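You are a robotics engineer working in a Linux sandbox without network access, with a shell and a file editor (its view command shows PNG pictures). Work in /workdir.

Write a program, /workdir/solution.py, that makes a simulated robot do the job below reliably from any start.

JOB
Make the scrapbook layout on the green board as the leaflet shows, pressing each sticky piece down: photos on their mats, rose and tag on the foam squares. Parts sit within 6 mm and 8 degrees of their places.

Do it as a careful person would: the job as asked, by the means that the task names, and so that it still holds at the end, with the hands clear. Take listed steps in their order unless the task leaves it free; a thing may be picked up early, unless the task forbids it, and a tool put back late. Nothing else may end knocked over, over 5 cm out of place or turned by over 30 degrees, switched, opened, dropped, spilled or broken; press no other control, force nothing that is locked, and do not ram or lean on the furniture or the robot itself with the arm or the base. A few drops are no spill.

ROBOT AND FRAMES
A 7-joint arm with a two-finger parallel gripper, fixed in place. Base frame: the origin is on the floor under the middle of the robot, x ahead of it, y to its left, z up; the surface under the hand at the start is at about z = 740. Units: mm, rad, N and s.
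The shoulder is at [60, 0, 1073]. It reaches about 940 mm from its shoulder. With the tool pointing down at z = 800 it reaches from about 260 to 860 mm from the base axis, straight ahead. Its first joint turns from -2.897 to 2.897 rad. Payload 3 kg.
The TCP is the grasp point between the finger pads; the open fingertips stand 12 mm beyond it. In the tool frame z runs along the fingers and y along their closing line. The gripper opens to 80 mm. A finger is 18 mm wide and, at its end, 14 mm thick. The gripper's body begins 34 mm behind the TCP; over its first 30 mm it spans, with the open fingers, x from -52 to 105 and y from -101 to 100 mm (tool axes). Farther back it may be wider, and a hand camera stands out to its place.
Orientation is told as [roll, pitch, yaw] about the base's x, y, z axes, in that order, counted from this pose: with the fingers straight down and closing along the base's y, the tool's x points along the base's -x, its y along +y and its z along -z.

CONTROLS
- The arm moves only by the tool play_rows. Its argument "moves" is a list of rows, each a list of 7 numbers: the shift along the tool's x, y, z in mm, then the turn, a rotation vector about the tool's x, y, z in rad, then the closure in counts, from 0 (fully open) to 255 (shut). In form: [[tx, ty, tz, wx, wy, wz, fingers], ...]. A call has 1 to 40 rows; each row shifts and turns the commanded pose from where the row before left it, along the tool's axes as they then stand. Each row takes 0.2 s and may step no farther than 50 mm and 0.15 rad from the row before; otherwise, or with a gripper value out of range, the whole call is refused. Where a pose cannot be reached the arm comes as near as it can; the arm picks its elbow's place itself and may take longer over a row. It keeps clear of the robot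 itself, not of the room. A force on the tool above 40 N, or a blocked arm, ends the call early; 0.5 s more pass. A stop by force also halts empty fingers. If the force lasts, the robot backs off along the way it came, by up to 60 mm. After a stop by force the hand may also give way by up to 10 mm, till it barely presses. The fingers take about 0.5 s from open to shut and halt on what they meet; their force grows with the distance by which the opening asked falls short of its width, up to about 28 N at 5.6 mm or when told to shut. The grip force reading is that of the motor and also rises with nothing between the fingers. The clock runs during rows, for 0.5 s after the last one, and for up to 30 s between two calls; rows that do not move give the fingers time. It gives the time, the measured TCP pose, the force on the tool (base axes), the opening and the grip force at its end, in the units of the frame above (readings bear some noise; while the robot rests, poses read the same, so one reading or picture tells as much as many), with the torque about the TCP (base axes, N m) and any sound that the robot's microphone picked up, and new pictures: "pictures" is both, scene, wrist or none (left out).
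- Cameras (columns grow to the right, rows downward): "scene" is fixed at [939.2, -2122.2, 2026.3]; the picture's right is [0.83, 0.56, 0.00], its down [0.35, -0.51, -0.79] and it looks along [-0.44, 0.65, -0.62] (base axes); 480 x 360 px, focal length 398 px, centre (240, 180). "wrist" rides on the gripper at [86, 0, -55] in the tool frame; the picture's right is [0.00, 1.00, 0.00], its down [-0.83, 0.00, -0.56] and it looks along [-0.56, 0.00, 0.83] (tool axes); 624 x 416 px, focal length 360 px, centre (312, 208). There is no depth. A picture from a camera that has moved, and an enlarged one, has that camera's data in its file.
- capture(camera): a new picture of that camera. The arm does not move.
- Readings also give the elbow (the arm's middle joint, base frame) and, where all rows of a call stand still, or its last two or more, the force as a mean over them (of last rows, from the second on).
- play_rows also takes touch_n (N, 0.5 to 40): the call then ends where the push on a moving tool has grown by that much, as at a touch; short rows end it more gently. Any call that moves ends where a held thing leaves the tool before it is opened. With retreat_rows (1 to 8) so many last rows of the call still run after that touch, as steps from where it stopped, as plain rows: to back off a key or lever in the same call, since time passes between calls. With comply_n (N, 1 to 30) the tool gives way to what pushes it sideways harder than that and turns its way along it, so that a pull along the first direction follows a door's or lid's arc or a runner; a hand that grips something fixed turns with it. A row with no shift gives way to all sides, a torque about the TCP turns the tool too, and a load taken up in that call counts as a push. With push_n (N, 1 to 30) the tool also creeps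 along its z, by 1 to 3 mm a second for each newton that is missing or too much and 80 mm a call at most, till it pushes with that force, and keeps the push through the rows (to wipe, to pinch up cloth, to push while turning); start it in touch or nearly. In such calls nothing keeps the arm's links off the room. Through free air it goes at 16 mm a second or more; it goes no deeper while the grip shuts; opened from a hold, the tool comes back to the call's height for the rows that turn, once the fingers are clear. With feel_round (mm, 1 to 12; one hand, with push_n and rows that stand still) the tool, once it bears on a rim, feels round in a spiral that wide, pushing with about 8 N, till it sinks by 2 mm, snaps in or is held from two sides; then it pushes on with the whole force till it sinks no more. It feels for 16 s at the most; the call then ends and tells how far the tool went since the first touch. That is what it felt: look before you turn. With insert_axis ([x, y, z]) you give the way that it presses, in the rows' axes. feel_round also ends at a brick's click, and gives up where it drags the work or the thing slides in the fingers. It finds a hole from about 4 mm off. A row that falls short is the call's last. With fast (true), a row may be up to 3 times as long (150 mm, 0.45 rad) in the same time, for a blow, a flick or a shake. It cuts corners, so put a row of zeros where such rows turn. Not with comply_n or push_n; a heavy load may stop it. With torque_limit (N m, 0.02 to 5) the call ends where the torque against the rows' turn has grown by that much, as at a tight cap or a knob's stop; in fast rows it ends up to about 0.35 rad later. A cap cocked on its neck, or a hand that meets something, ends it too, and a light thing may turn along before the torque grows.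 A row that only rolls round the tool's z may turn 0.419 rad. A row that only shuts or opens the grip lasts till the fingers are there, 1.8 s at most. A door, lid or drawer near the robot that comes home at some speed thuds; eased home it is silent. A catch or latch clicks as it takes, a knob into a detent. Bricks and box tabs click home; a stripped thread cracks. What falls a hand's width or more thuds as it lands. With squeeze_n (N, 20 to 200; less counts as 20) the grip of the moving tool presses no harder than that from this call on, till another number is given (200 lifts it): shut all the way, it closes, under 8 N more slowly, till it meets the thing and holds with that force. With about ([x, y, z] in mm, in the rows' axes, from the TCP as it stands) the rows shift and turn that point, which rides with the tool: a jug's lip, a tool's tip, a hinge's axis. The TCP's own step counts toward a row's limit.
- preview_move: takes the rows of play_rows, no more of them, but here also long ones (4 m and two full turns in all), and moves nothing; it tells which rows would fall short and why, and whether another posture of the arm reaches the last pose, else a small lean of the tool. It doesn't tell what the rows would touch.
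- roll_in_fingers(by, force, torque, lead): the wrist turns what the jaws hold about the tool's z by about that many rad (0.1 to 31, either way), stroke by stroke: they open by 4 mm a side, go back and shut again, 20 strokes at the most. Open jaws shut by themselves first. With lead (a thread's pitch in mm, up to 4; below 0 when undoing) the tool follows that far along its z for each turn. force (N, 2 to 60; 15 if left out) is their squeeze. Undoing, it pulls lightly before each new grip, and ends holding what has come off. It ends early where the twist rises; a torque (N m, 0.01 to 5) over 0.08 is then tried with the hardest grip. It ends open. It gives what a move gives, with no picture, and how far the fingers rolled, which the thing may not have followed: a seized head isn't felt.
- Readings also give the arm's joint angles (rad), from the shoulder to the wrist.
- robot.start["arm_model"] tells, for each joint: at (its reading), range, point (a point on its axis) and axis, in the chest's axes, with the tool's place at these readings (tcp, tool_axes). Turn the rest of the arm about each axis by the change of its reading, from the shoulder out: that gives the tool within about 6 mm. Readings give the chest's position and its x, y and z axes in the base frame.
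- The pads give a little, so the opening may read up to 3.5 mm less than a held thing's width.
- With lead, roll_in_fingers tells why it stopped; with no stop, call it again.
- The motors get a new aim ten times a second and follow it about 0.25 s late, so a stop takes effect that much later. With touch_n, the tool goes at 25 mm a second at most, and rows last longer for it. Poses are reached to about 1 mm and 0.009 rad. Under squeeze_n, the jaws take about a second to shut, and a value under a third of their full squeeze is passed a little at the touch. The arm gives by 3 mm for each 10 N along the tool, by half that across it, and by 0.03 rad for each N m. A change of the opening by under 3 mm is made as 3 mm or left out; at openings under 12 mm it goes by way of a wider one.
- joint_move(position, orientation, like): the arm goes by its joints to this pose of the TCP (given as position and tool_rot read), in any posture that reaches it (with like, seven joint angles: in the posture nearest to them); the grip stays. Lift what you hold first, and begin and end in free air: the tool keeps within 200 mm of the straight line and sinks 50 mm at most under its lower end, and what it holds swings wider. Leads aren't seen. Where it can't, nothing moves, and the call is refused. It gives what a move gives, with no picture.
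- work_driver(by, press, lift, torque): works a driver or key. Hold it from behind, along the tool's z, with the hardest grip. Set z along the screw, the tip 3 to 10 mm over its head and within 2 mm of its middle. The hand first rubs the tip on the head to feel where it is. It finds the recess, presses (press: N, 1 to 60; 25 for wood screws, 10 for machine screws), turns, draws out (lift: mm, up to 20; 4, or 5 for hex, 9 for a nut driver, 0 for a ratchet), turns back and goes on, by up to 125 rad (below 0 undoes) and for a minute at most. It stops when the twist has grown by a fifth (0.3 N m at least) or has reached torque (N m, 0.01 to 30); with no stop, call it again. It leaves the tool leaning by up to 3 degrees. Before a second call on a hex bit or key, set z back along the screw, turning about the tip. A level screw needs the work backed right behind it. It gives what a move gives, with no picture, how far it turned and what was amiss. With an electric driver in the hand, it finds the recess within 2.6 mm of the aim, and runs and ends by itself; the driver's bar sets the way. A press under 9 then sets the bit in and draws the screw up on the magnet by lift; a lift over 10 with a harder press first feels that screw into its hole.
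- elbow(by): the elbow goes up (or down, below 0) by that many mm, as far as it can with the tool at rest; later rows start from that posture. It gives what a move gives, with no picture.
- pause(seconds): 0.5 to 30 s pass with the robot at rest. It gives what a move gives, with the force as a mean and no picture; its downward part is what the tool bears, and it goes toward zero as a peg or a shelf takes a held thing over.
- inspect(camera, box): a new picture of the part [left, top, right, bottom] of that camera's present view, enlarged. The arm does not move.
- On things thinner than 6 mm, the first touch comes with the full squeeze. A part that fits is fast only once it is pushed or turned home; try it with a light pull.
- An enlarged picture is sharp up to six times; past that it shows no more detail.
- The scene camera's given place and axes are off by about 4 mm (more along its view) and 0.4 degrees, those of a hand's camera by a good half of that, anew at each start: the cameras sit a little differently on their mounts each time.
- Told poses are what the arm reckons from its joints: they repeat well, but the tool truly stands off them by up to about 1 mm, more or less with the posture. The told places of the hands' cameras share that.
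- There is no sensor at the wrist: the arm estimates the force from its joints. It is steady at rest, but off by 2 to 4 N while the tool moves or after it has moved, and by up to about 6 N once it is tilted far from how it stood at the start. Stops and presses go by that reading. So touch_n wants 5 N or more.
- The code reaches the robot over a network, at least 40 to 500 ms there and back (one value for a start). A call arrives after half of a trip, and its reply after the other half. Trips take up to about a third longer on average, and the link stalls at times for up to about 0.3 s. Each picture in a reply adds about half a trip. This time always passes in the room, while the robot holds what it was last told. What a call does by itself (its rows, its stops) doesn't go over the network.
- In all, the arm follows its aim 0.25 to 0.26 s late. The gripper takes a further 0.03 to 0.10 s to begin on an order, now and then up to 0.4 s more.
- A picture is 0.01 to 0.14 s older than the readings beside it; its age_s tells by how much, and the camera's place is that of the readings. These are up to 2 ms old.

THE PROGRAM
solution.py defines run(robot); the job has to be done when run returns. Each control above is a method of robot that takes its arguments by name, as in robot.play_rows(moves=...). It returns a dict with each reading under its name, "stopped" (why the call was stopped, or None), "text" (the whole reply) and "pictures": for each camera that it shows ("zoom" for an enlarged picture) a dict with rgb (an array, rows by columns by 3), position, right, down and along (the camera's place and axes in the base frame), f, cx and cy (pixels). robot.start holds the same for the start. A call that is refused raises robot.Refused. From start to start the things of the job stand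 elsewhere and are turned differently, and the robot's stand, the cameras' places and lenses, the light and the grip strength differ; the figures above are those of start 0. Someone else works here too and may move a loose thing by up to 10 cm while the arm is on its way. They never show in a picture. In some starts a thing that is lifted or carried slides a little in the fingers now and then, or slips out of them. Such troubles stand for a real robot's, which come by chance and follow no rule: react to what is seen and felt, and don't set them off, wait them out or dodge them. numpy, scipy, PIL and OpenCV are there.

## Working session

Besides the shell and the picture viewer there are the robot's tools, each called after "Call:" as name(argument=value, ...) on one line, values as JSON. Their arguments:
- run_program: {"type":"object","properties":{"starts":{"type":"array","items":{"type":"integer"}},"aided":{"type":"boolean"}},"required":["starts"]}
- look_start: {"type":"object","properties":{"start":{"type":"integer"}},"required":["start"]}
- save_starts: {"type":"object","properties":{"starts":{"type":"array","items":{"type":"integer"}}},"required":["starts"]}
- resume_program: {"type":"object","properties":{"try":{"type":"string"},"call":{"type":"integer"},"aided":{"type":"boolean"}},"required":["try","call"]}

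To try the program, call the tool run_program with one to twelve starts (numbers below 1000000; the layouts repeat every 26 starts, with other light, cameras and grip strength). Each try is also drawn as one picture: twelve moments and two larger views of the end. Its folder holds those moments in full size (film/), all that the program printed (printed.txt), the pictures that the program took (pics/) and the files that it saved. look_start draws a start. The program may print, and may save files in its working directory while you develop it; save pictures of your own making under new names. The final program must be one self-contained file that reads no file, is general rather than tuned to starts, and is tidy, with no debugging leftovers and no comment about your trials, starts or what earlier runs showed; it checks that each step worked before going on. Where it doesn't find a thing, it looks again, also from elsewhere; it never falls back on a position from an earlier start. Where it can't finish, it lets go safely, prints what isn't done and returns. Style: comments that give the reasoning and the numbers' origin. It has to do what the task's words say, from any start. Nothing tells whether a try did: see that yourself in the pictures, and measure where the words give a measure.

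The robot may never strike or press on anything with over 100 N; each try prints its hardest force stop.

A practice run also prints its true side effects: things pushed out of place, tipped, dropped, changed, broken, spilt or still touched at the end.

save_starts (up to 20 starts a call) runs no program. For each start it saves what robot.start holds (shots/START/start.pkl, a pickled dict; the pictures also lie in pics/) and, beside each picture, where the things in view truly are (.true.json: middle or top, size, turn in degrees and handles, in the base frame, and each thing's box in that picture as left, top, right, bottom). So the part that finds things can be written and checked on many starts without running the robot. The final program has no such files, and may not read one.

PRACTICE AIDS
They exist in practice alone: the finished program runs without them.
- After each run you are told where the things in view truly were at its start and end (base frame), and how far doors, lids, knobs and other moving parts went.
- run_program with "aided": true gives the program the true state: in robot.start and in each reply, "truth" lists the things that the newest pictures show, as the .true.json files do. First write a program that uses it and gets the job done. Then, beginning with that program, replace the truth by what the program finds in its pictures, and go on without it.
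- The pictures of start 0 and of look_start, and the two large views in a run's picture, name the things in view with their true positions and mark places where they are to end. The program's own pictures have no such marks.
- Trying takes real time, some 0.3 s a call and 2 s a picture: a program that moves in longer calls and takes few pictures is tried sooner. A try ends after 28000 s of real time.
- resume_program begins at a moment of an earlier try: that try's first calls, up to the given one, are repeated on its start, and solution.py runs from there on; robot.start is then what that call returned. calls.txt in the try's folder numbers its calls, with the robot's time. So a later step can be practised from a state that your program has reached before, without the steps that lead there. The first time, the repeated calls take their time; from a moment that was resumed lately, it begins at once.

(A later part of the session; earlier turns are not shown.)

```bash
cd /workdir && sed -n 265,465p dev/p4_job.py
```

```text
        return self.view_of(self.robot.capture(camera='wrist'))

    def view_of(self, reply):
        return View({**self.arm.reply, **reply}, self.tint, self.mount_error)

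    def look(self, point, heading, height):
        """A picture of a point of the board. The camera looks 34 degrees forward from 86 mm behind
        the fingers; from high up the hand is pitched, to look down more steeply."""
        pitch, back = (0.3, 70) if height >= HIGH else (0.0, 0.5 * (height - CLOSE))
        tool = hand_at(*point[:2], self.page_z + height, heading, pitch)
        tool[:2, 3] -= back * np.array([np.cos(heading), np.sin(heading)])
        for _ in range(30):
            if not self.arm.reaches(tool):
                tool[:2, 3] += 0.01 * (self.arm.shoulder[:2] - tool[:2, 3])
        self.rise(min(height, CLOSE) - 30)
        self.arm.move(tool)
        return self.picture()

    def rise(self, height):
        """Straight up, if the hand is lower than this over the page."""
        lack = self.page_z + height - self.arm.pose[2, 3]
        if lack > 0:
            self.arm.move(raised(self.arm.pose, lack), step=20, rest=0)

    def look_twice(self, pose, height):
        """Two pictures at right angles, which tell height and tilt too. The turning hand stays
        80 mm in from the board's far edge, away from the leaflet."""
        board = self.scene.board
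        u, v, _ = (inv(board) @ pose)[:3, 3]
        headings = sorted((yaw_of(board) + np.pi / 2, yaw_of(board) + np.pi),
                          key=lambda h: abs(wrap(h - self.arm.heading(self.arm.pose))))
        return [self.look(carry(board, (u, min(v, 80), 0)), h, height) for h in headings]

    def survey(self):
        """The whole board in three pictures from above."""
        board = self.scene.board
        side = 1 if (inv(board) @ self.arm.pose)[0, 3] < 0 else -1
        return [self.look(carry(board, (side * u, 0, 0)), yaw_of(board) + np.pi / 2, HIGH)
                for u in (-240, 0, 240)]

    def green_middle(self, view):
        """The middle of the board's green in a picture, or None. That green sets the colour balance."""
        plan, points = plan_view([view], pose_at(*view.eye[:2], self.page_z), (600, 600), 6)
        green = (plan[..., 1] < -0.27) & (plan[..., 2] < -0.1) & (plan[..., 2] > -0.55)
        if green.sum() < 200:
            return None
        self.tint = self.tint + np.median(plan[green], 0) - shade(COLOURS['board'])
        return np.median(points[green], 0)

    def find_page(self):
        """Look from high up where green shows, then all round the robot, till the page is seen."""
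        arm = self.arm
        turns = arm.bearing(arm.pose) + np.array([0, 0.6, -0.6, 1.2, -1.2])
        round_about = [arm.shoulder + 520 * np.array([np.cos(a), np.sin(a), 0]) for a in turns]
        self.rise(HIGH)
        for spot in round_about:
            for follow_green in (True, False):
                green = self.green_middle(self.picture())
                point = green if follow_green and green is not None else spot
                view = self.look(point, arm.bearing(pose_at(*point)), HIGH + 30)
                rough = search(PAGE, [view], pose_at(*point[:2], self.page_z), (420, 420), keep=3)
                match = max((fit(PAGE, pose, [view], 6, 0.05, rise=5, rounds=18) for pose in rough),
                            key=lambda m: m.quality)
                if match.quality > 0.52 and match.seen > 0.5:
                    self.scene.set_page(match.pose)
                    return
        raise Trouble('the page is nowhere to be seen')

    def track_page(self, view):
        """Follow the page, which lies loose and creeps a little; tells whether it was seen."""
        bare = [view.without([piece.body() for piece in self.scene.others(None)])]
        for shift in (1.5, 7):
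            match = fit(PAGE, self.scene.page, bare, shift, shift / 250)
            if match.edge > 0.55:
                self.scene.set_page(match.pose)
                return True
        return False

    def refind_page(self):
        """The page is not where it was: find it anew, and look closely to be exact."""
        scene = self.scene
        self.find_page()
        scene.set_page(raised(scene.page, self.page_z - scene.page[2, 3]))
        self.track_page(self.look(scene.page[:3, 3], yaw_of(scene.page) + np.pi / 2, WIDE))

    def calibrate(self):
        """Touch the bare page for its height. Then see it from two sides: what the two pictures
        disagree by, with each other and with the touch, is the error of the camera's mount."""
        arm, scene = self.arm, self.scene
        scene.board = scene.page
        over = hand_at(*scene.page[:3, 3], yaw_of(scene.page) + np.pi / 2)
        arm.aim_jaws(0)
        arm.move(raised(over, TIP + 30))
        touch = arm.feel(raised(over, TIP - 30))
        if touch is None:
            raise Trouble('the page was not felt')
        self.page_z = touch[2, 3] - TIP
        self.rise(40)
        arm.aim_jaws(80)
        views = self.look_twice(scene.page, WIDE)
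        page = raised(scene.page, self.page_z - scene.page[2, 3])
        found = [max((fit(PAGE, page, [view], 5, 0.015, rise=4, rounds=24) for _ in range(3)),
                     key=lambda m: m.quality) for view in views]
        if min(match.edge for match in found) < 0.5:
            raise Trouble('the page is not clear from close by')
        # seen + tool axes @ error = (x, y, page_z), for both pictures
        terms = np.vstack([np.c_[-view.tool[:3, :3], np.eye(3, 2)] for view in views])
        seen = np.concatenate([match.pose[:3, 3] - (0, 0, self.page_z) for match in found])
        *error, x, y = np.linalg.lstsq(terms, seen, rcond=None)[0]
        self.mount_error = self.mount_error + error
        yaws = [yaw_of(match.pose) for match in found]
        scene.set_page(pose_at(x, y, self.page_z, yaws[0] + wrap(yaws[1] - yaws[0]) / 2))
        scene.board = raised(scene.page, -PAGE.thick)  # the page lies in the middle of the board

    def take_stock(self):
        """Find the waiting pieces. The best matches choose first, and no two share a spot."""
        scene, views = self.scene, self.survey()
        matches = []
        for sketch in {id(piece.sketch): piece.sketch for piece in scene.pieces}.values():
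            level = raised(scene.board, RAILS_HIGH + sketch.thick)
            for pose in search(sketch, views, level, BOARD.size / 2, keep=8):
                matches.append((sketch, fit(sketch, pose, views, 2, 0.08, rounds=8)))
        for sketch, match in sorted(matches, key=lambda m: -m[1].quality):
            piece = next((p for p in scene.pieces if p.sketch is sketch and p.pose is None), None)
            middle = match.pose[None, :3, 3]
            free = scene.height(middle, None)[0] < self.page_z - 1
            if piece and free and match.quality > 0.5:
                piece.pose = match.pose
                scene.add_rails(piece)
        # The foam squares are alike; each goes to the place on its own side.
        left, right = (piece for piece in scene.pieces if piece.sketch is FOAM)
        if left.pose is not None and (inv(scene.page) @ left.pose)[0, 3] > 0:
            left.pose, right.pose = right.pose, left.pose

    def believes(self, piece, match, views):
        """Whether a match seen from close by is this piece, and no look-alike."""
        if match.seen < 0.5 or match.edge < 0.47 or match.colour < 0.35 or match.quality < 0.5:
            return False
        if self.scene.explains(piece, match, views):
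            return False
        for other in self.scene.pieces:
            if other.sketch is piece.sketch:
                if other is not piece and other.pose is not None and apart(other.pose, match.pose) < 12:
                    return False
            elif other.sketch.thick == piece.sketch.thick == LETTER_P.thick:
                if fit(other.sketch, match.pose, views, 1.5, 0.02, rounds=6).quality > match.quality:
                    return False
        return True

    def settle(self, piece, pose, views, free=False):
        """The best match near a pose among the ways the piece could rest there. With `free` it may
        also lie otherwise, on something unknown, if the pictures clearly say so."""
        for shift in (3.0, 1.2):
            best = max((fit(piece.sketch, rest, views, shift, shift / 30, rounds=8)
                        for rest in self.scene.rests(piece, pose)), key=lambda m: m.quality)
            pose = best.pose
        if free:
            other = fit(piece.sketch, pose, views, 2, 0.05, rise=2.5, tilt=0.12, rounds=20)
            lowest = carry(other.pose, lift(piece.sketch.outline, -piece.sketch.thick))[:, 2].min()
            if other.quality > best.quality + 0.05 and lowest > self.scene.board[2, 3] - 1:
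                return other
        return best

    def sightings(self, piece, views, middle, reach):
        """The three likeliest spots for a piece in these pictures, lying low or on rails."""
        rough = [pose for z in (0, RAILS_HIGH - PAGE.thick) for pose in
                 search(piece.sketch, views, raised(middle, z + piece.sketch.thick), reach, 10)]
        spots = []
        for match in sorted((self.settle(piece, p, views) for p in rough), key=lambda m: -m.quality):
            if (match.quality > 0.35 and all(apart(match.pose, pose) > 10 for pose in spots)
                    and not self.scene.explains(piece, match, views)):
                spots.append(match.pose)
        return spots[:3]

    def guesses(self, piece):
        """Where it last was, then round there, then all over the board and the table round it."""
        board = self.scene.board
        if piece.pose is not None:
            yield piece.pose
            middle = pose_at(*piece.pose[:2, 3], self.page_z, yaw_of(board))
            yield from self.sightings(piece, self.look_twice(middle, WIDE), middle, (110, 110))
        for _ in range(2):
            yield from self.sightings(piece, self.survey(), board, BOARD.size / 2 + 80)

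    def hunt(self, piece):
        """Find a piece that may lie anyhow; each guess is checked from close by."""
        for guess in self.guesses(piece):
            close = self.look_twice(guess, CLOSE)
            self.track_page(close[-1])
            rough = refit(piece.sketch, self.settle(piece, guess, close).pose, close)
            match = self.settle(piece, rough.pose, close, free=True)
            if self.believes(piece, match, close):
                piece.pose, piece.astray = match.pose, False
                return close[-1]
        raise Impasse('not found')

    def locate(self, piece):
        """Look at the piece from close by, each time before it is touched; gives the picture."""
        if piece.pose is not None and not piece.astray:
            laid = self.scene.miss(piece)[0] < 20
            tool = self.arm.pose if laid else self.scene.plan_grasp(piece, self.arm).tool
```

```bash
cd /workdir && cat dev/p1_model.py dev/p3_arm.py
```

```text
"""Make the scrapbook layout: find each piece, lay it on its place, check it, press it down.

Lengths are mm, angles rad. A pose is a 4 x 4 matrix in the base frame; a flat thing's own frame
lies in the middle of its top face, x to its right and y to its top as one reads it.
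"""
import copy
import itertools
from types import SimpleNamespace

import cv2
import numpy as np
from numpy.linalg import inv, norm
from scipy.optimize import linprog
from scipy.spatial.transform import Rotation

# ------------------------------------------------------------------------------------------------
# The kit: what the page and the pieces look like, and where the leaflet puts them
# ------------------------------------------------------------------------------------------------

# RGB of the kit's prints in full light, in a picture balanced on the green board.
COLOURS = dict(board=(57, 94, 68), paper=(215, 192, 165), white=(205, 188, 170),
               black=(56, 50, 47), grey=(125, 120, 116), red=(205, 48, 66), kraft=(205, 162, 105),
               cream=(215, 188, 155), sky=(120, 150, 182), wood=(58, 84, 50), water=(72, 124, 156),
               sand=(185, 162, 115), lawn=(190, 170, 140), bush=(135, 58, 52), leaf=(92, 104, 54),
               pink=(225, 100, 112), ink=(120, 108, 95))
PROBE = 1.0  # an edge is judged by the colours this far to either side of it


def shade(rgb):
    """Log brightness, log red/green and log blue/green. Shadow and exposure only add to the
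    first, a colour cast only adds to the others; the 10 counts keep dark grain small."""
    r, g, b = np.moveaxis(np.log(np.asarray(rgb, np.float32) + 10), -1, 0)
    return np.stack([(r + g + b) / 3, r - g, b - g], -1)


def polygon(text):
    return np.array([pair.split(',') for pair in text.split()], float)


def box(width, height, x=0.0, y=0.0, corner=0.0):
    """A rectangle, anticlockwise, with its corners cut off by `corner`."""
    w, h = width / 2, height / 2
    side = np.array([(w, corner - h), (w, h - corner), (w - corner, h), (corner - w, h)])
    return np.vstack([side, -side]) + (x, y)


def oval(width, height, x, y):
    a = np.arange(12) * np.pi / 6
    return np.c_[x + width / 2 * np.cos(a), y + height / 2 * np.sin(a)]


def along(shape, step):
    """Evenly spaced points round a polygon, and their outward normals."""
    sides = np.roll(shape, -1, 0) - shape
    lengths = norm(sides, axis=1)
    ends = np.cumsum(lengths)
    at = np.arange(step / 2, ends[-1], step)
    i = np.searchsorted(ends, at)
    tangents = sides[i] / lengths[i, None]
    sense = np.sign(cv2.contourArea(shape.astype(np.float32), oriented=True))
    return (shape[i] + tangents * (at - ends[i] + lengths[i])[:, None],
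            sense * np.c_[tangents[:, 1], -tangents[:, 0]])


class Sketch:
    """A flat thing drawn as coloured polygons, and the sample points by which it is recognised.

    layers: (colour, polygon) in painting order, the first being the outline.
    turns:  in how many ways round it looks alike.
    lines:  thin printed lines, as points and normals.
    """
    SCALE = 4  # pixels per mm of the painted sketch

    def __init__(self, thick, layers, turns=1, lines=None):
        self.thick, self.turns, self.outline = thick, turns, layers[0][1]
        self.size = np.ptp(self.outline, axis=0)
        self.is_blank = len(layers) == 1 and layers[0][0] == 'white'
        # With no print to know it by, a blank thing has to be of its colour all over.
        self.colour_weight = 3 if self.is_blank else 1
        self.palette = shade([COLOURS[colour] for colour, _ in layers])
        # A pale rim hardly shows on the page: 0.1 is three times the grain. A strongly coloured
        # one must show more, or the dots and petals within a thing would pass for it.
        self.faintest = 0.1 + 0.25 * norm(self.palette[0] - shade(COLOURS['paper']))
        self.paint = np.full(((self.size[::-1] + 2) * self.SCALE).astype(int), -1, np.int16)
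        for i, (_, shape) in enumerate(layers):
            corners = np.round((shape + self.size / 2 + 1) * self.SCALE - 0.5).astype(np.int32)
            cv2.fillPoly(self.paint, [corners], i)
        step = max(3.0, self.size.max() / 50)

        # Spots well inside one colour, about a dozen across.
        grid = np.stack(np.meshgrid(*[np.linspace(-s, s, 13) * 0.46 for s in self.size]), -1)
        grid = grid.reshape(-1, 2)
        layer = self.layer_at(grid)
        plain = np.all([self.layer_at(grid + d) == layer for d in oval(2.4, 2.4, 0, 0)], 0)
        self.spots, self.spot_layers = grid[plain & (layer >= 0)], layer[plain & (layer >= 0)]
        self.grid = grid[layer >= 0]

        # Pairs of points across the printed edges, with the step in colour between them.
        self.rim, self.rim_normals = along(self.outline, step)
        firsts, seconds, steps = [np.zeros((0, 2))], [np.zeros((0, 2))], [np.zeros((0, 3))]
        for _, shape in layers[1:]:
            points, normals = along(shape, step)
            inner, outer = points - PROBE * normals, points + PROBE * normals
            i, o = self.layer_at(inner), self.layer_at(outer)
            change = self.palette[i] - self.palette[o]
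            keep = (i >= 0) & (o >= 0) & (norm(change, axis=1) > 0.3)
            firsts.append(inner[keep]), seconds.append(outer[keep]), steps.append(change[keep])
        for points, normals in lines or ():
            for side in (-1.2, 1.2):
                firsts.append(points), seconds.append(points + side * PROBE * normals)
                steps.append(np.tile(shade(COLOURS['ink']) - self.palette[0], (len(points), 1)))
        self.pairs = np.vstack(firsts), np.vstack(seconds)
        self.steps = np.vstack(steps).astype(np.float32)

    def layer_at(self, points):
        """The uppermost layer at these points of the thing's own frame; -1 beside the thing."""
        pixel = np.floor((points + self.size / 2 + 1) * self.SCALE).astype(int)
        pixel = np.clip(pixel, 0, np.array(self.paint.shape[::-1]) - 1)
        return self.paint[pixel[..., 1], pixel[..., 0]]


def tile(width, glyph, counter=None):
    layers = [('black', box(width, 42, corner=2)), ('cream', polygon(glyph))]
    return Sketch(3, layers + ([('black', polygon(counter))] if counter else []))


# Sizes and drawings were measured in close pictures of the kit, rectified to its plane.
RED_MAT = Sketch(2, [('red', box(84, 58))], turns=2)
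GREY_MAT = Sketch(2, [('grey', box(58, 84))], turns=2)
FOAM = Sketch(5, [('white', box(38, 38))], turns=4)
LAKE = Sketch(2, [
    ('white', box(76, 50)), ('sky', box(72.8, 46.8)),
    ('wood', polygon('-36.4,2.6 -21,3.2 -11,4.6 12,4.8 36.4,3.2 36.4,-9 -36.4,-9')),
    ('water', polygon('-36.4,-4 -21,-5 -11,-1.2 0,-6 10,-4.2 20,-5.4 36.4,-4 36.4,-18 -36.4,-18')),
    ('sand', polygon('-36.4,-10 -29,-11 -21,-15 11,-12.4 36.4,-13.4 36.4,-23.4 -36.4,-23.4'))])
AZALEA = Sketch(2, [
    ('white', box(50, 76)), ('black', box(46.8, 72.8)),
    ('lawn', polygon('-23.4,22.5 11.6,20 11.6,-4 -23.4,-4')),
    ('bush', polygon('-3,5 6,1 12,-9 5,-21 -13,-21 -20,-12 -14,-2'))])
SPRIG = Sketch(2, [
    ('white', polygon('1,34.5 4,33 7,27.5 15,23 19,18.5 22.5,9 22.5,6.5 19,2 19,-3.5 22.5,-15.5 '
                      '21,-18.5 13.5,-18.5 9,-22 2.5,-33.5 -1,-34.5 -4,-32.5 -9.5,-19 -14,-16 '
                      '-21,-15.5 -22.5,-12.5 -19,1 -19.5,5 -22.5,10.5 -19.5,21 -12.5,29 -4.5,31.5')),
    ('leaf', polygon('-20,11.5 -15,22 -8,27.5 0,27 -2.5,18 -9,13')),
    ('leaf', polygon('0.5,23 8,24 15,19.5 20.5,8 8,9.5 2.5,15')),
    ('leaf', polygon('-20,-13 -15,-1 -8,4.5 0,5 -2,-5 -9,-10.5')),
    ('leaf', polygon('0,0.5 7,1.5 15,-3.5 20.5,-16.5 8,-14 2,-8.5')),
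    ('leaf', polygon('0.5,-13.5 4,-18 5,-23 0,-32 -5,-23 -4,-17'))])
TAG = Sketch(2, [('kraft', polygon('-22,-35 22,-35 22,25 12,35 -12,35 -22,25')),
                 ('red', oval(9, 9, 0, 27.2)), ('black', oval(4.4, 4.4, 0, 27.2))])
ROSE = Sketch(2, [
    ('red', polygon('-3,28.5 9,27 21,23 25.5,18.5 27,13 27,8.5 33,2.5 34,-1.5 32,-8.5 21.5,-21 '
                    '17,-19.5 16,-24.5 -1.5,-28.5 -7.5,-26.5 -14.5,-23 -25,-22.5 -34,-5.5 -25,8 '
                    '-17,14 -13,22 -8,26.5')),
    ('pink', polygon('-10,21 -8.3,18.5 -10.5,8 -10.7,-9 -16.5,-4 -17.3,2 -13.5,14')),
    ('pink', polygon('-6,16.5 -8.3,7 -6.5,-4 -1,-15 4,-18.7 3,-11 -4.5,2')),
    ('pink', polygon('-19.5,-12.7 -13.5,-12.7 0,-22.5 -4,-24 -14,-18.5'))])
LETTER_P = tile(31, '-13.5,18.5 5,18.5 11,15.5 14,8 11.5,-0.5 4,-4.5 -2.5,-4.5 -2.5,-11 0.5,-11 '
                    '0.5,-18 -13.5,-18 -13.5,-11 -10,-11 -10,12 -13.5,12',
                '-2.5,12 3,11.5 6,7 3,2.5 -2.5,2.5')
LETTER_A = tile(36, '-4.7,18.5 4.7,18.5 13.7,-11 16.3,-11 16.3,-18 3,-18 3,-11 6.5,-11 5,-6.5 '
                    '-5,-6.5 -6.5,-11 -3,-11 -3,-18 -16.3,-18 -16.3,-11 -13.7,-11',
                '0,11 3.2,0 -3.2,0')
LETTER_R = tile(33, '-14.7,18.5 5,18.5 11,15 13,8.5 12,2.5 8.5,-1 10.5,-4 12,-11 14.7,-11 14.7,-18 '
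                    '5.5,-18 3.5,-7 0.5,-4 -4,-3.5 -4,-11 -1,-11 -1,-18 -14.7,-18 -14.7,-11 '
                    '-11.3,-11 -11.3,12 -14.7,12', '-4,12 2.5,11.5 5.3,7.5 2.5,3.5 -4,3.2')
LETTER_K = tile(34, '-15.5,18.5 -2,18.5 -2,11.7 -5.2,11.7 -5.2,1.5 4.7,11.5 4.7,18.5 15.5,18.5 '
                    '15.5,11 13,11 3,1 12.7,-11 15.5,-11 15.5,-18 4.7,-18 4.7,-11 -5.2,0.8 '
                    '-5.2,-11 -2,-11 -2,-18 -15.5,-18 -15.5,-11 -12.3,-11 -12.3,11.7 -15.5,11.7')

# The leaflet's steps in their order: name, sketch, place on the page, and what it goes on.
# All pieces stand upright. The page has the outlines printed for those that go straight on it.
LAYOUT = [('red mat', RED_MAT, (94, -82), None),
          ('grey mat', GREY_MAT, (5, -45), None),
          ('lake photo', LAKE, (94, -82), 'red mat'),
          ('azalea photo', AZALEA, (5, -45), 'grey mat'),
          ('leaf sprig', SPRIG, (-62, -86), None),
          ('letter P', LETTER_P, (-4, 42), None),
          ('letter A', LETTER_A, (39, 42), None),
          ('letter R', LETTER_R, (82, 42), None),
          ('letter K', LETTER_K, (125, 42), None),
          ('left foam square', FOAM, (-50, -16), None),
          ('right foam square', FOAM, (94, -26), None),
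          ('tag', TAG, (94, -26), 'right foam square'),
          ('rose', ROSE, (-50, -16), 'left foam square')]


def page_sketch():
    """The 305 mm page: blackboard, stripes, scalloped foot, and lines 1.5 mm round the places."""
    layers = [('paper', box(305, 305)), ('black', box(305, 45.7, 0, 129.65)),
              ('black', box(305, 19, 0, -143))]
    layers += [('red', box(27.6, 32.7, -118.2 + 63.4 * i, 90.4)) for i in range(5)]
    layers += [('paper', oval(24.4, 13.4, -139.7 + 25.4 * i, -132.5)) for i in range(12)]
    rims = [(along(sketch.outline, 7), place) for _, sketch, place, on in LAYOUT if on is None]
    return Sketch(1.5, layers, lines=[(p + 1.5 * n + place, n) for (p, n), place in rims])


PAGE = page_sketch()
BOARD = Sketch(6, [('board', box(760, 320))])
RAILS_HIGH = 7  # the pieces wait on pairs of rails, which leave their edges free for the fingers


# ------------------------------------------------------------------------------------------------
# Moving
# ------------------------------------------------------------------------------------------------

class Trouble(Exception):
    """A step has not gone as it should."""


class Impasse(Trouble):
    """A trouble that trying again right away would not cure."""


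class Arm:
    """Straight moves, each reckoned from the measured pose so that no error builds up."""

    def __init__(self, robot):
        self.robot, self.reply, self.closure = robot, robot.start, 0
        start = robot.start
        self.shoulder = np.add(start['chest position'], start['arm_model']['point'][0])
        # The last joint reads the hand's bearing from the shoulder less its heading.
        self.twist_range = -np.array(start['arm_model']['range'][6][::-1])

    @property
    def pose(self):
        return tool_pose(self.reply)

    @property
    def gap(self):
        return self.reply['finger_gap']

    def bearing(self, pose):
        x, y = pose[:2, 3] - self.shoulder[:2]
        return np.arctan2(y, x)

    def heading(self, pose):
        """The hand's heading, counted the way round that the last joint can go."""
        middle = self.bearing(pose) + self.twist_range.mean()
        return middle + wrap(np.arctan2(-pose[0, 1], pose[1, 1]) - middle)

    def reaches(self, pose):
        """By the arm model the wrist lies 207 behind the TCP and 88 to the side, and the two long
        links span 719; 9 mm and 0.15 rad are kept in hand."""
        flange = pose[:3, 3] - 207 * pose[:3, 2] - self.shoulder
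        behind = flange @ pose[:3, 2]
        twist = self.heading(pose) - self.bearing(pose)
        return (np.hypot(behind, norm(flange - behind * pose[:3, 2]) - 88) < 710
                and self.twist_range[0] + 0.15 < twist < self.twist_range[1] - 0.15)

    def play(self, rows, **options):
        """Play rows of any number; tells whether all were played."""
        for i in range(0, len(rows), 40):
            moves = [[*map(float, row), self.closure] for row in rows[i:i + 40]]
            self.reply = self.robot.play_rows(moves=moves, **options)
            if self.reply['stopped']:
                return False
        return True

    def attempt(self, goal, step=45.0, rest=1, **options):
        """Go to a pose by `step` mm a row and rest for some rows; tells whether it got there."""
        last = start = self.pose
        spin = self.heading(goal) - self.heading(start)
        tip = Rotation.from_matrix((inv(start) @ pose_at(yaw=-spin) @ goal)[:3, :3]).as_rotvec()
        shift = goal[:3, 3] - start[:3, 3]
        count = int(max(norm(shift) / step, (abs(spin) + norm(tip)) / 0.14)) + 1
        rows = []
        for part in np.arange(1, count + 1) / count:
            here = pose_at(yaw=part * spin) @ start @ motions([0, 0, 0, *part * tip])[0]
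            here[:3, 3] = start[:3, 3] + part * shift
            row = inv(last) @ here
            rows.append([*row[:3, 3], *Rotation.from_matrix(row[:3, :3]).as_rotvec()])
            last = here
        return self.play(rows + [[0] * 6] * rest, **options)

    def move(self, goal, **options):
        if not self.attempt(goal, **options):
            raise Trouble(self.reply['stopped'])

    def ease(self, goal, within):
        """Get the height right: the arm lands up to 1 mm off, and sticks and slips over so short a
        way. Gives False if 1.5 mm of downward corrections have not brought it down."""
        asked = 0.0
        for _ in range(10):
            error = self.pose[2, 3] - goal[2, 3]
            if abs(error) < within:
                break
            if error > 0 and asked > 1.5:
                return False
            asked += min(error, 1.0)
            self.move(raised(goal, max(0.0, error - 1.0)))
        return True

    def aim_jaws(self, gap):
        """The jaws go to this opening during the next rows."""
        self.closure = int(np.clip(round(255 * (1 - gap / 80)), 0, 255))

    def set_jaws(self, gap):
        """20 N is the gentlest squeeze there is; it holds every piece and buckles none."""
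        self.aim_jaws(gap)
        self.play([[0] * 6] * 2, squeeze_n=20)

    def feel(self, goal):
        """Go slowly down to a pose till the fingers touch. Gives the pose of that touch and lifts
        off again, or gives None."""
        if self.attempt(goal, step=1.5, rest=0, touch_n=6):
            return None
        self.play([[0] * 6])
        touch = self.pose
        self.move(raised(touch, 4), step=4)
        return touch
```

```bash
cd /workdir && cat dev/p2_vision.py; cat dev/mc.py
```

```text
# ------------------------------------------------------------------------------------------------
# Geometry
# ------------------------------------------------------------------------------------------------

FINGERS_DOWN = np.diag([-1.0, 1.0, -1.0])  # the tool's axes where roll, pitch and yaw read zero
TIP = 12.2  # the fingertips stand this far beyond the TCP


def pose_at(x=0.0, y=0.0, z=0.0, yaw=0.0):
    c, s = np.cos(yaw), np.sin(yaw)
    return np.array([[c, -s, 0, x], [s, c, 0, y], [0, 0, 1, z], [0, 0, 0, 1.0]])


def motions(twists):
    """Poses from rows of a shift and a rotation vector."""
    twists = np.atleast_2d(twists)
    poses = np.tile(np.eye(4), (len(twists), 1, 1))
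    poses[:, :3, :3] = Rotation.from_rotvec(twists[:, 3:]).as_matrix()
    poses[:, :3, 3] = twists[:, :3]
    return poses


def lift(points, z=0.0):
    return np.c_[points, np.full(len(points), z)]


def carry(pose, points):
    return np.asarray(points) @ pose[:3, :3].T + pose[:3, 3]


def yaw_of(pose):
    return np.arctan2(pose[1, 0], pose[0, 0])


def tilt_of(pose):
    return np.arccos(min(1.0, abs(pose[2, 2])))


def wrap(angle, period=2 * np.pi):
    return (angle + period / 2) % period - period / 2


def apart(a, b):
    return norm(a[:2, 3] - b[:2, 3])


def raised(pose, by):
    return pose_at(z=by) @ pose


def hand_at(x, y, z, heading, pitch=0.0):
    """A tool pose, fingers down. The camera looks along `heading` and the jaws close across it;
    `pitch` swings the fingers back, towards the camera's side."""
    pose = pose_at(x, y, z, heading) @ motions([0, 0, 0, 0, pitch, 0])[0]
    pose[:3, :3] = pose[:3, :3] @ FINGERS_DOWN
    return pose


def tool_pose(reply):
    pose = pose_at(*reply['position'])
    pose[:3, :3] = Rotation.from_euler('xyz', reply['tool_rot']).as_matrix() @ FINGERS_DOWN
    return pose


# ------------------------------------------------------------------------------------------------
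# Seeing: a sketch is laid over the pictures and moved till it agrees with them
# ------------------------------------------------------------------------------------------------

UNSEEN = 0.35  # what a hidden sample scores: as much as it would by chance
BLACK_TO_WHITE = shade([COLOURS['black'], COLOURS['paper']])[:, 0]
RANDOM = np.random.default_rng(0)


def balanced(rgb, tint):
    """Log colours without the camera's cast. Burnt-out pixels have lost their hue; only paper and
    the like get so bright, so they are given its hue."""
    colours = shade(rgb) - np.float32(tint)
    burnt = np.clip((rgb[..., 1:2] - 225) / 20, 0, 1)
    colours[..., 1:] += burnt * (shade(COLOURS['white'])[1:] - colours[..., 1:])
    return colours


class View:
    """A wrist picture in log colours, with the fingers blanked out (NaN)."""

    def __init__(self, reply, tint=0.0, mount_error=(0, 0, 0)):
        picture = reply['pictures']['wrist']
        self.tool = tool_pose(reply)
        self.eye = np.array(picture['position']) + self.tool[:3, :3] @ mount_error
        axes = np.array([picture[k] for k in ('right', 'down', 'along')])
        f = picture['f']
        lens = np.array([[f, 0, picture['cx'] - 0.5], [0, f, picture['cy'] - 0.5], [0, 0, 1]])
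        self.camera = lens @ np.c_[axes, -axes @ self.eye]
        smooth = cv2.GaussianBlur(np.asarray(picture['rgb'], np.float32), (0, 0), 0.6)
        self.colours = balanced(smooth, tint)
        # Blank foam has the paper's colour and shows only by its walls. A second copy without the
        # thin dark lines keeps a printed square from passing for it.
        closed = cv2.morphologyEx(smooth, cv2.MORPH_CLOSE, np.ones((5, 5), np.uint8))
        self.unlined = balanced(closed, tint)
        # A finger and its link, as the camera sees them: across, outward of the pad, and along.
        finger = np.array([(x, y + reply['finger_gap'] / 2, z) for x in (-10, 10)
                           for y, z in ((-0.5, 13), (15, 13), (-0.5, -16), (24, -10), (44, -40))])
        bare = self.without([carry(self.tool, finger * (1, side, 1)) for side in (1, -1)])
        self.colours, self.unlined = bare.colours, bare.unlined

    def pixels(self, points):
        p = points @ self.camera[:, :3].T + self.camera[:, 3]
        return (p[..., :2] / np.maximum(p[..., 2:], 1.0)).astype(np.float32)

    def without(self, bodies):
        """A copy with all hidden that lies behind these convex bodies, each given by its corners."""
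        mask = np.zeros(self.colours.shape[:2], np.uint8)
        for corners in bodies:
            hull = cv2.convexHull(np.clip(self.pixels(corners), -3e4, 3e4))
            cv2.fillConvexPoly(mask, hull.astype(np.int32), 1)
        view = copy.copy(self)
        view.colours, view.unlined = (np.where(mask[..., None], np.float32(np.nan), image)
                                      for image in (self.colours, self.unlined))
        return view

    def sample(self, points, unlined=False):
        """The colours at an (n, m, 3) array of points."""
        return cv2.remap(self.unlined if unlined else self.colours, self.pixels(points), None,
                         cv2.INTER_LINEAR, borderValue=(np.nan,) * 3)


def likeness(seen, wanted):
    """How well colours agree, 0 to 1. The hand's shadow darkens a thing by up to 0.7 in log
    brightness, and strong hues fade in it, so both get room."""
    miss = seen - wanted
    bright = np.clip(seen[..., 0], *BLACK_TO_WHITE) - wanted[..., 0]
    dim = np.maximum(np.abs(bright + 0.2) - 0.45, 0) / 0.2
    room = 0.08 + 0.2 * np.hypot(wanted[..., 1], wanted[..., 2])
    return np.exp(-0.5 * (dim ** 2 + (miss[..., 1] ** 2 + miss[..., 2] ** 2) / room ** 2))


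def contrast(step, sketch):
    """Whether a step in colour could be this thing's rim against some other thing, 0 to 1."""
    power = (step ** 2).sum(-1)
    return power / (power + sketch.faintest ** 2)


def evidence(sketch, poses, views):
    """For each pose, how well each colour spot and each edge sample agrees; NaN where hidden."""
    spots, edges = [], []
    turn, shift = poses[:, :3, :3].transpose(0, 2, 1), poses[:, None, :3, 3]
    for view in views:
        def colours(points, z=0.0):
            return view.sample(lift(points, z) @ turn + shift, sketch.is_blank)

        spots.append(likeness(view.sample(lift(sketch.spots) @ turn + shift),
                              sketch.palette[sketch.spot_layers]))
        inner, outer = (sketch.rim + d * sketch.rim_normals for d in (-PROBE, PROBE))
        edges.append(contrast(colours(inner) - colours(outer), sketch))
        # A wall that faces the camera shows a second edge at its foot.
        sight = carry(inv(poses[0]), view.eye) - lift(sketch.rim)
        wall = sketch.thick * (sight[:, :2] * sketch.rim_normals).sum(1) / sight[:, 2] > 0.8
        if wall.any():
            edges.append(contrast(colours(inner[wall], -sketch.thick)
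                                  - colours(outer[wall], -sketch.thick), sketch))
        if len(sketch.steps):
            step = colours(sketch.pairs[0]) - colours(sketch.pairs[1])
            agree = 2 * (step * sketch.steps).sum(-1) / (step ** 2 + sketch.steps ** 2).sum(-1)
            edges.append(np.maximum(agree, 0))
    return np.hstack(spots), np.hstack(edges)


class Match:
    """A pose of a sketch, with the quality (0 to 1) and the share of what can be seen of it."""

    def __init__(self, sketch, pose, views):
        spots, edges = evidence(sketch, pose[None], views)
        self.pose = pose
        self.seen = np.isfinite(edges).mean() * len(views)
        self.colour, self.edge = (np.nansum(e) / (np.isfinite(e).sum() + 1) for e in (spots, edges))
        self.quality = np.sqrt(self.colour ** sketch.colour_weight * self.edge)


def fit(sketch, pose, views, shift, turn, rise=0.0, tilt=0.0, rounds=12):
    """The best match near a pose, which may be off by about these amounts. A cloud of poses is
    drawn, and drawn again round its best eighth; that copes with clutter and hidden parts."""
    spread = np.array([shift, shift, rise, tilt, tilt, turn])
    mean, cloud, count = np.zeros(6), np.eye(6), 240 if tilt else 120
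    for _ in range(rounds):
        tries = RANDOM.multivariate_normal(mean, cloud, count) * (spread > 0)
        tries[0] = mean
        spots, edges = evidence(sketch, pose @ motions(tries * spread), views)
        colour, edge = (np.nan_to_num(e, nan=UNSEEN).mean(1) for e in (spots, edges))
        score = edge + 0.5 * colour - 0.002 * (tries ** 2).sum(1)
        best = tries[np.argsort(-score)[:count // 8]]
        cloud = 0.3 * cloud + 0.7 * (best - mean).T @ (best - mean) / len(best)
        mean = best.mean(0)
    return Match(sketch, pose @ motions(mean * spread)[0], views)


def refit(sketch, pose, views):
    """A fit that is not misled by a shift along the thing, which leaves two sides matching: more
    fits start 9 mm to each side, and are followed as long as they are clearly better."""
    best = fit(sketch, pose, views, 3, 0.07)
    while True:
        rivals = [fit(sketch, best.pose @ pose_at(*aside), views, 3, 0.07, rounds=10)
                  for aside in ((9, 0), (-9, 0), (0, 9), (0, -9))]
        better = [m for m in rivals if m.quality > best.quality + 0.04 and m.seen > 0.8 * best.seen]
        if not better:
            return best
        best = max(better, key=lambda m: m.quality)


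def halve(image):
    return (image[::2, ::2] + image[1::2, ::2] + image[::2, 1::2] + image[1::2, 1::2]) / 4


def plan_view(views, frame, reach, cell, unlined=False):
    """The pictures merged on the plane of a pose, `reach` (x, y) to either side of its origin."""
    xs, ys = (np.arange(-2 * (r // cell), 2 * (r // cell)) * cell / 2 for r in reach)
    points = np.dstack([*np.meshgrid(xs, ys), np.zeros((len(ys), len(xs)))])
    layers = np.array([view.sample(carry(frame, points), unlined) for view in views])
    count = np.isfinite(layers).sum(0)
    merged = np.where(count, np.nansum(layers, 0) / np.maximum(count, 1), np.nan)
    return halve(merged.astype(np.float32)), halve(carry(frame, points))


def search(sketch, views, frame, reach, keep=5):
    """Rough poses of a sketch anywhere on the plane of `frame`, at any turn, the best first."""
    cell = max(2.0, sketch.size.max() / 50)
    pad = int(norm(sketch.size) / 2 / cell) + 2
    plan, points = plan_view(views, frame, np.add(reach, pad * cell), cell, sketch.is_blank)
    maps = [sketch.colour_weight * likeness(plan, colour) for colour in sketch.palette]
    ways = np.array([(1, 0), (1, 1), (0, 1), (-1, 1)])
    maps += [contrast(np.roll(plan, way[::-1], (0, 1)) - np.roll(plan, -way[::-1], (0, 1)), sketch)
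             for way in ways]
    maps = np.nan_to_num(maps, nan=UNSEEN)
    rows, columns = np.array(plan.shape[:2]) - 2 * pad
    yaws = np.arange(0, 2 * np.pi / sketch.turns - 1e-6, np.pi / 24)
    scores = np.zeros((len(yaws), rows, columns), np.float32)
    for score, yaw in zip(scores, yaws):
        turn = pose_at(yaw=yaw)[:2, :2].T
        normals = sketch.rim_normals @ turn
        way = np.round(np.arctan2(normals[:, 1], normals[:, 0]) / (np.pi / 4)).astype(int) % 4
        for samples, layers in ((sketch.spots, sketch.spot_layers),
                                (sketch.rim, len(sketch.palette) + way)):
            for (x, y), layer in zip(np.round(samples @ turn / cell).astype(int) + pad, layers):
                score += maps[layer, y:y + rows, x:x + columns] / len(samples)
    found = []
    for _ in range(keep):
        k, y, x = np.unravel_index(scores.argmax(), scores.shape)
        found.append(pose_at(*points[y + pad, x + pad], yaw_of(frame) + yaws[k]))
        alike = np.abs(wrap(yaws - yaws[k], 2 * np.pi / sketch.turns)) < 0.5
        scores[alike, max(0, y - 6):y + 7, max(0, x - 6):x + 7] = 0
    return found
# Monte Carlo: drop each piece along its carry, see what the planner would do
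exec(open('/workdir/dev/gl.py').read())
import types,collections,time
def mkarm():
    a=Arm.__new__(Arm); a.shoulder=np.array([60,0,1073.]); a.twist_range=np.array([-2.077,3.648]); return a
def fresh(run):
    S=load(run); st=[e for e in S if 'state' in e][0]['state']; s=Scene(); s.page,s.board=st['page'],st['board']
    for p,(a,b) in zip(s.pieces,st['pieces']): p.pose=a; s.add_rails(p)
    return s
if __name__=='__main__':
    run,N=sys.argv[1],int(sys.argv[2]); s=fresh(run); arm=mkarm(); rng=np.random.default_rng(1); bad=[]
    for p in s.pieces:
        g0=s.plan_grasp(p,arm); a,b=p.pose,s.goal(p); C=collections.Counter()
        for i in range(N):
            t=rng.uniform(0.03,1); xy=a[:2,3]+t*(b[:2,3]-a[:2,3])+rng.normal(size=2)*4
            pose=pose_at(*xy,0,yaw_of(a)+rng.normal()*0.15); R=s.rests(p,pose); p.pose=R[rng.integers(len(R))]
            try: g=s.plan_grasp(p,arm)
            except Trouble: C['nogrip']+=1; continue
            if g.tight and s.push_home(p,arm): C['home']+=1
            elif g.bite>=LEAST_BITE:
                C['near' if g.near else 'tight' if g.tight else 'free']+=1
            elif s.push_clear(p,arm): C['push']+=1
            else: C['HOPELESS']+=1; bad.append((p.name,np.round((inv(s.board)@p.pose)[:3,3]).tolist(),round(np.degrees(tilt_of(p.pose))),round(g.bite,1)))
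        print(p.name,g0.key,'taper %.1f'%g0.taper,dict(C))
        p.pose=b; p.stuck=inv(s.page)@b
    print(bad)
```

View /workdir/dev/o.png

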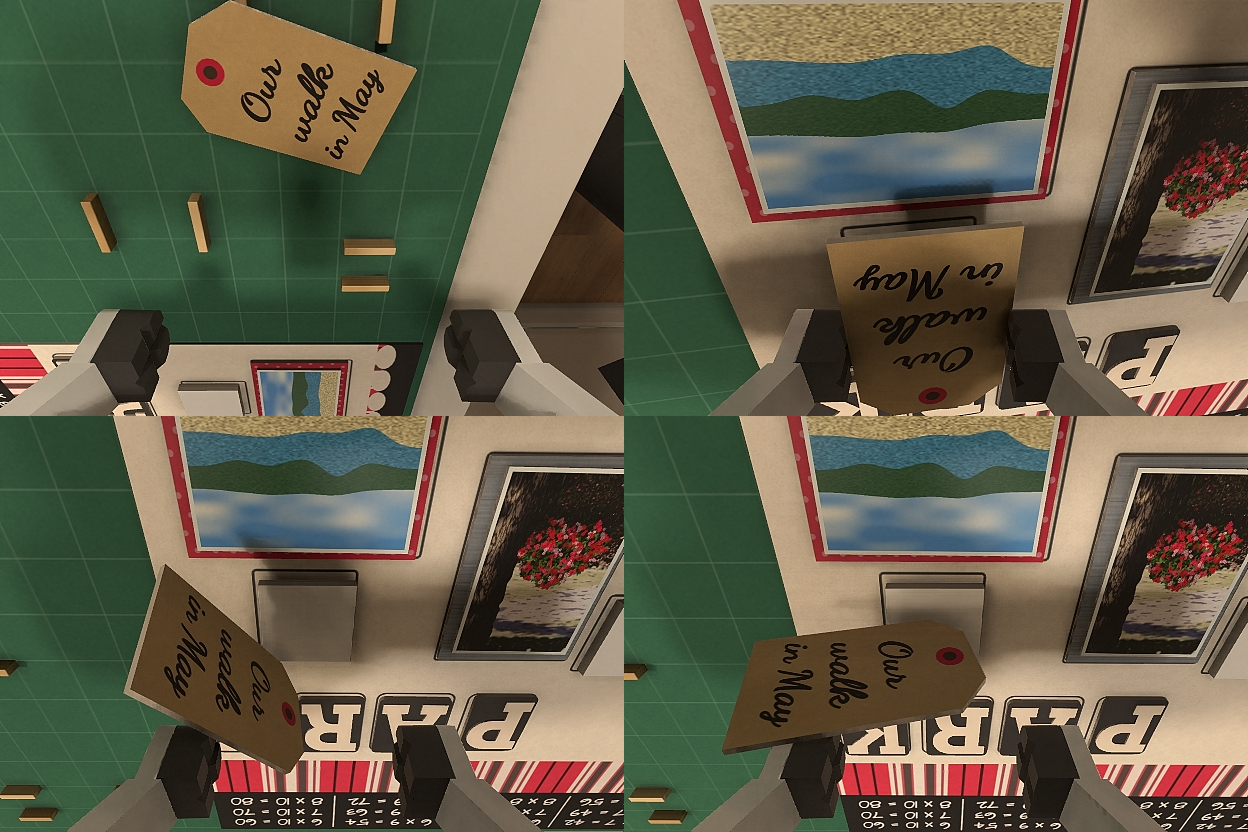

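```bash
cd /workdir && cat dev/gl.py; ls runs | tail -8; grep -n "^tag" -A40 runs/030_start615/log.txt | cut -c1-190 | head -90
```

```text
import sys,pickle,importlib.util,os
import numpy as np,cv2
src=''.join(open('/workdir/dev/'+f).read() for f in('p1_model.py','p2_vision.py','p3_arm.py','p4_job.py'))
exec(compile(src,'sol','exec'),globals())
TN={'red mat':'red photo mat','grey mat':'grey photo mat','letter P':'letter p tile','letter A':'letter a tile','letter R':'letter r tile','letter K':'letter k tile','left foam square':'large foam square','right foam square':'large foam square','tag':'journaling tag','rose':'chipboard rose'}
def load(run): return pickle.load(open(f'/workdir/runs/{run}/save.pkl','rb'))
def rgb_of(e): return cv2.imdecode(e['reply']['pic']['png'],1)
def view_of(e):
    r=dict(e['reply']); p=dict(r['pic']); p['rgb']=rgb_of(e); r['pictures']={'wrist':p}
    v=View(r,e['tint'],e['mount']); v.truth=r.get('truth',[]); v.rgb=p['rgb']; v.gap=r['finger_gap']; return v
def scene_of(st):
    s=Scene(); s.page,s.board=st['page'],st['board']
    s.rails=[(Sketch(RAILS_HIGH,[('kraft',box(*z))]),p) for z,p in st['rails']]
    for p,(a,b) in zip(s.pieces,st['pieces']): p.pose,p.stuck=a,b
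    return s
def truth_pose(v,name,near,sk):
    c=[t for t in v.truth if t['name']==TN.get(name,name) and 'yaw' in t]
    if not c: return None,None
    t=min(c,key=lambda t:norm(near[:3,3]-t['centre']))
    return raised(pose_at(*t['centre'],np.radians(t['yaw'])),sk.thick/2),t
def draw(v,sk,poses,size=330,centre=None,half=None):
    px=v.pixels(carry(poses[0][0],lift(sk.outline))); c=px.mean(0) if centre is None else centre; h=half or max(np.ptp(px,axis=0))*0.85
    k=size/(2*h); M=np.array([[k,0,-(c[0]-h)*k],[0,k,-(c[1]-h)*k]])
    im=cv2.warpAffine(v.rgb,M,(size,size),flags=cv2.INTER_CUBIC)
    for p,col in poses:
        if p is None: continue
        q=v.pixels(carry(p,lift(sk.outline)))*k+M[:,2]
        cv2.polylines(im,[np.round(q*16).astype(np.int32)],True,col,1,cv2.LINE_AA,4)
    return im
def sheet(ims,name,cols=4):
    while len(ims)%cols: ims.append(np.zeros_like(ims[0]))
    cv2.imwrite(name,np.vstack([np.hstack(ims[i:i+cols]) for i in range(0,len(ims),cols)])[...,::-1])
029_start511
029_start512
030_start511
030_start512
030_start613
030_start614
030_start615
030_start616
172:tag
173-  see tag True q 0.84 c 0.74 e 0.95 s 1.00 [324.0 -89.7 9.0 -0.7] err [-1.0 1.4 0.3] yaw -0.6 tilt 0/0 v [138]
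174-  pick (0, 0) bite 4.0+0.0 w 44.0 open 56.0 tight False lean 0.00 [] t 615.9
175-  FORCED DROP at [294.8 -81.6 23.8 -19.0]
176-  TROUBLE place forced gap 0.0 [248.9 -88.2 23.8 -19.0]
177-  HUNT tag
178-    page True e 0.94 s 0.13 [-0.9 -1.6 1.5 -0.1] err [-0.8 -0.3 0.0] yaw -0.0 tilt 0/0
179-  see tag True q 0.92 c 0.90 e 0.95 s 1.99 [294.2 -83.7 8.7 -19.2] err [-1.0 0.2 2.0] yaw -0.1 tilt 8/8 v [141, 142]
180-  pick (0, 0) bite 4.0+0.0 w 43.7 open 55.7 tight False lean 0.00 [] t 634.8
181-    grip e 0.84 gap 42.6 slid [-0.5 -0.3 0.0 -0.7 0.0] err [-0.8 -0.7 2.1] yaw -0.7 tilt 0/0 v 144
182-    page True e 0.89 s 0.06 [-0.6 -0.0 1.5 -0.1] err [-0.6 1.3 0.0] yaw 0.0 tilt 0/0
183-  see tag False q 0.42 c 0.32 e 0.55 s 1.00 [91.0 -20.2 8.5 0.1] err [-23.4 11.0 -36.2] yaw -124.8 tilt 0/90 v [146]
184-  HUNT tag
185-    page True e 0.85 s 0.21 [-1.5 -1.4 1.5 -0.2] err [-1.4 -0.1 0.0] yaw -0.0 tilt 0/0
186-  see tag False q 0.42 c 0.41 e 0.43 s 2.00 [93.2 -20.6 8.5 5.7] err [-10.7 -15.6 -37.2] yaw 95.8 tilt 0/90 v [149, 150]
187-    page True e 0.71 s 0.19 [-1.3 -0.9 1.5 -0.2] err [-1.2 0.4 0.0] yaw -0.1 tilt 0/0
188-  see tag False q 0.45 c 0.39 e 0.52 s 2.00 [67.4 40.0 6.5 -90.1] err [-6.9 -20.0 -37.2] yaw 0.0 tilt 0/90 v [154, 155]
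189-    page True e 0.83 s 0.17 [-1.3 -0.1 1.5 0.1] err [-1.3 1.2 0.0] yaw 0.3 tilt 0/0
190-  see tag False q 0.43 c 0.53 e 0.34 s 2.00 [107.9 29.0 7.5 -56.1] err [-35.6 32.7 -37.2] yaw 125.0 tilt 3/90 v [157, 158]
191-    page True e 0.75 s 0.19 [-1.3 -0.9 1.5 -0.2] err [-1.2 0.4 0.0] yaw -0.0 tilt 0/0
192-  see tag False q 0.46 c 0.57 e 0.37 s 2.00 [58.1 55.1 6.5 -54.3] err [-27.5 -3.6 -38.2] yaw 35.8 tilt 0/90 v [160, 161]
193-    page True e 0.88 s 0.09 [-1.3 -0.7 1.5 0.1] err [-1.2 0.6 0.0] yaw 0.2 tilt 0/0
194-  see tag False q 0.28 c 0.21 e 0.38 s 2.00 [-142.5 119.4 3.5 169.7] err [-4.1 17.2 -42.2] yaw -45.2 tilt 0/90 v [166, 167]
195-    page True e 0.62 s 0.12 [-0.9 0.6 1.5 -0.1] err [-0.8 1.9 0.0] yaw 0.0 tilt 0/0
196-  see tag False q 0.38 c 0.40 e 0.37 s 2.00 [-147.3 106.2 3.5 -172.7] err [-26.4 35.8 -40.2] yaw 9.5 tilt 0/90 v [169, 170]
197-    page True e 0.76 s 0.22 [-1.4 -1.0 1.5 -0.2] err [-1.3 0.3 0.0] yaw -0.1 tilt 0/0
198-  see tag False q 0.46 c 0.49 e 0.43 s 2.00 [92.2 42.0 6.5 -90.2] err [-16.1 -20.8 -37.2] yaw -0.0 tilt 0/90 v [172, 173]
199-    page False e 0.00 s 0.00 [-1.4 -1.0 1.5 -0.2] no truth
200-  see tag False q 0.19 c 0.30 e 0.12 s 2.00 [453.4 34.2 -4.0 161.8] err [-2.0 -15.9 -47.7] yaw -34.0 tilt 0/90 v [178, 179]
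201-    page False e 0.00 s 0.00 [-1.4 -1.0 1.5 -0.2] err [-1.3 0.3 0.0] yaw -0.1 tilt 0/0
202-  see tag False q 0.30 c 0.39 e 0.23 s 2.00 [387.5 23.5 0.9 92.6] err [-31.9 23.5 -43.8] yaw -87.3 tilt 8/90 v [181, 182]
203-    page False e 0.00 s 0.00 [-1.4 -1.0 1.5 -0.2] err [-1.3 0.3 0.0] yaw -0.1 tilt 0/0
204-  see tag False q 0.39 c 0.58 e 0.26 s 2.00 [387.6 45.4 0.7 10.3] err [-7.8 3.0 -44.0] yaw 99.4 tilt 10/90 v [184, 185]
205-rose
206-  see rose True q 0.68 c 0.70 e 0.66 s 1.00 [-220.9 -106.0 9.0 1.0] err [-1.4 -0.5 0.3] yaw 1.2 tilt 0/0 v [187]
207-  pick (1, 0) bite 4.0+0.0 w 56.4 open 68.4 tight False lean 0.00 [] t 751.3
208-  FORCED DROP at [-68.4 -25.4 23.9 1.4]
209-  TROUBLE place forced gap 0.0 [-64.7 -6.7 23.9 1.4]
210-  HUNT rose
211-    page True e 0.75 s 0.19 [-1.3 0.6 1.5 0.1] err [-1.2 1.8 0.0] yaw 0.2 tilt 0/0
212-  see rose True q 0.79 c 0.80 e 0.78 s 2.00 [-67.9 -25.4 9.8 2.0] err [-1.3 -0.3 2.1] yaw 0.1 tilt 3/0 v [190, 191]
--
246:tag
247-  HUNT tag
248-    page True e 0.90 s 0.15 [-1.1 0.4 1.5 -0.1] err [-1.7 1.0 0.0] yaw 0.0 tilt 0/0
249-  see tag False q 0.36 c 0.29 e 0.45 s 2.00 [95.2 -18.5 8.5 -0.3] err [265.7 11.4 2.8] yaw -53.2 tilt 0/175 v [214, 215]
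250-PAGE before [-1.1 0.4 1.5 -0.1]
251-    page True e 0.83 s 0.25 [-0.3 1.1 1.5 -0.0] err [-0.9 1.7 0.0] yaw 0.1 tilt 0/0
252-    page True e 0.87 s 0.37 [-0.6 -0.7 1.5 -0.3] err [-1.3 -0.1 0.0] yaw -0.2 tilt 0/0
253-END red ma 0.7/0, grey m 1.0/0, lake p 0.7/-1, azalea 1.8/-1, leaf s 1.2/-2, P 1.9/0, A 0.7/-1, R 0.7/0, K 0.7/0, left f 142.8/0, right  3.0/0, tag 265.1/53, rose 2.1/0
254-PAGE [-0.6 -0.7 1.5 -0.3] t 908.3
255-cpu 91.781399739
```

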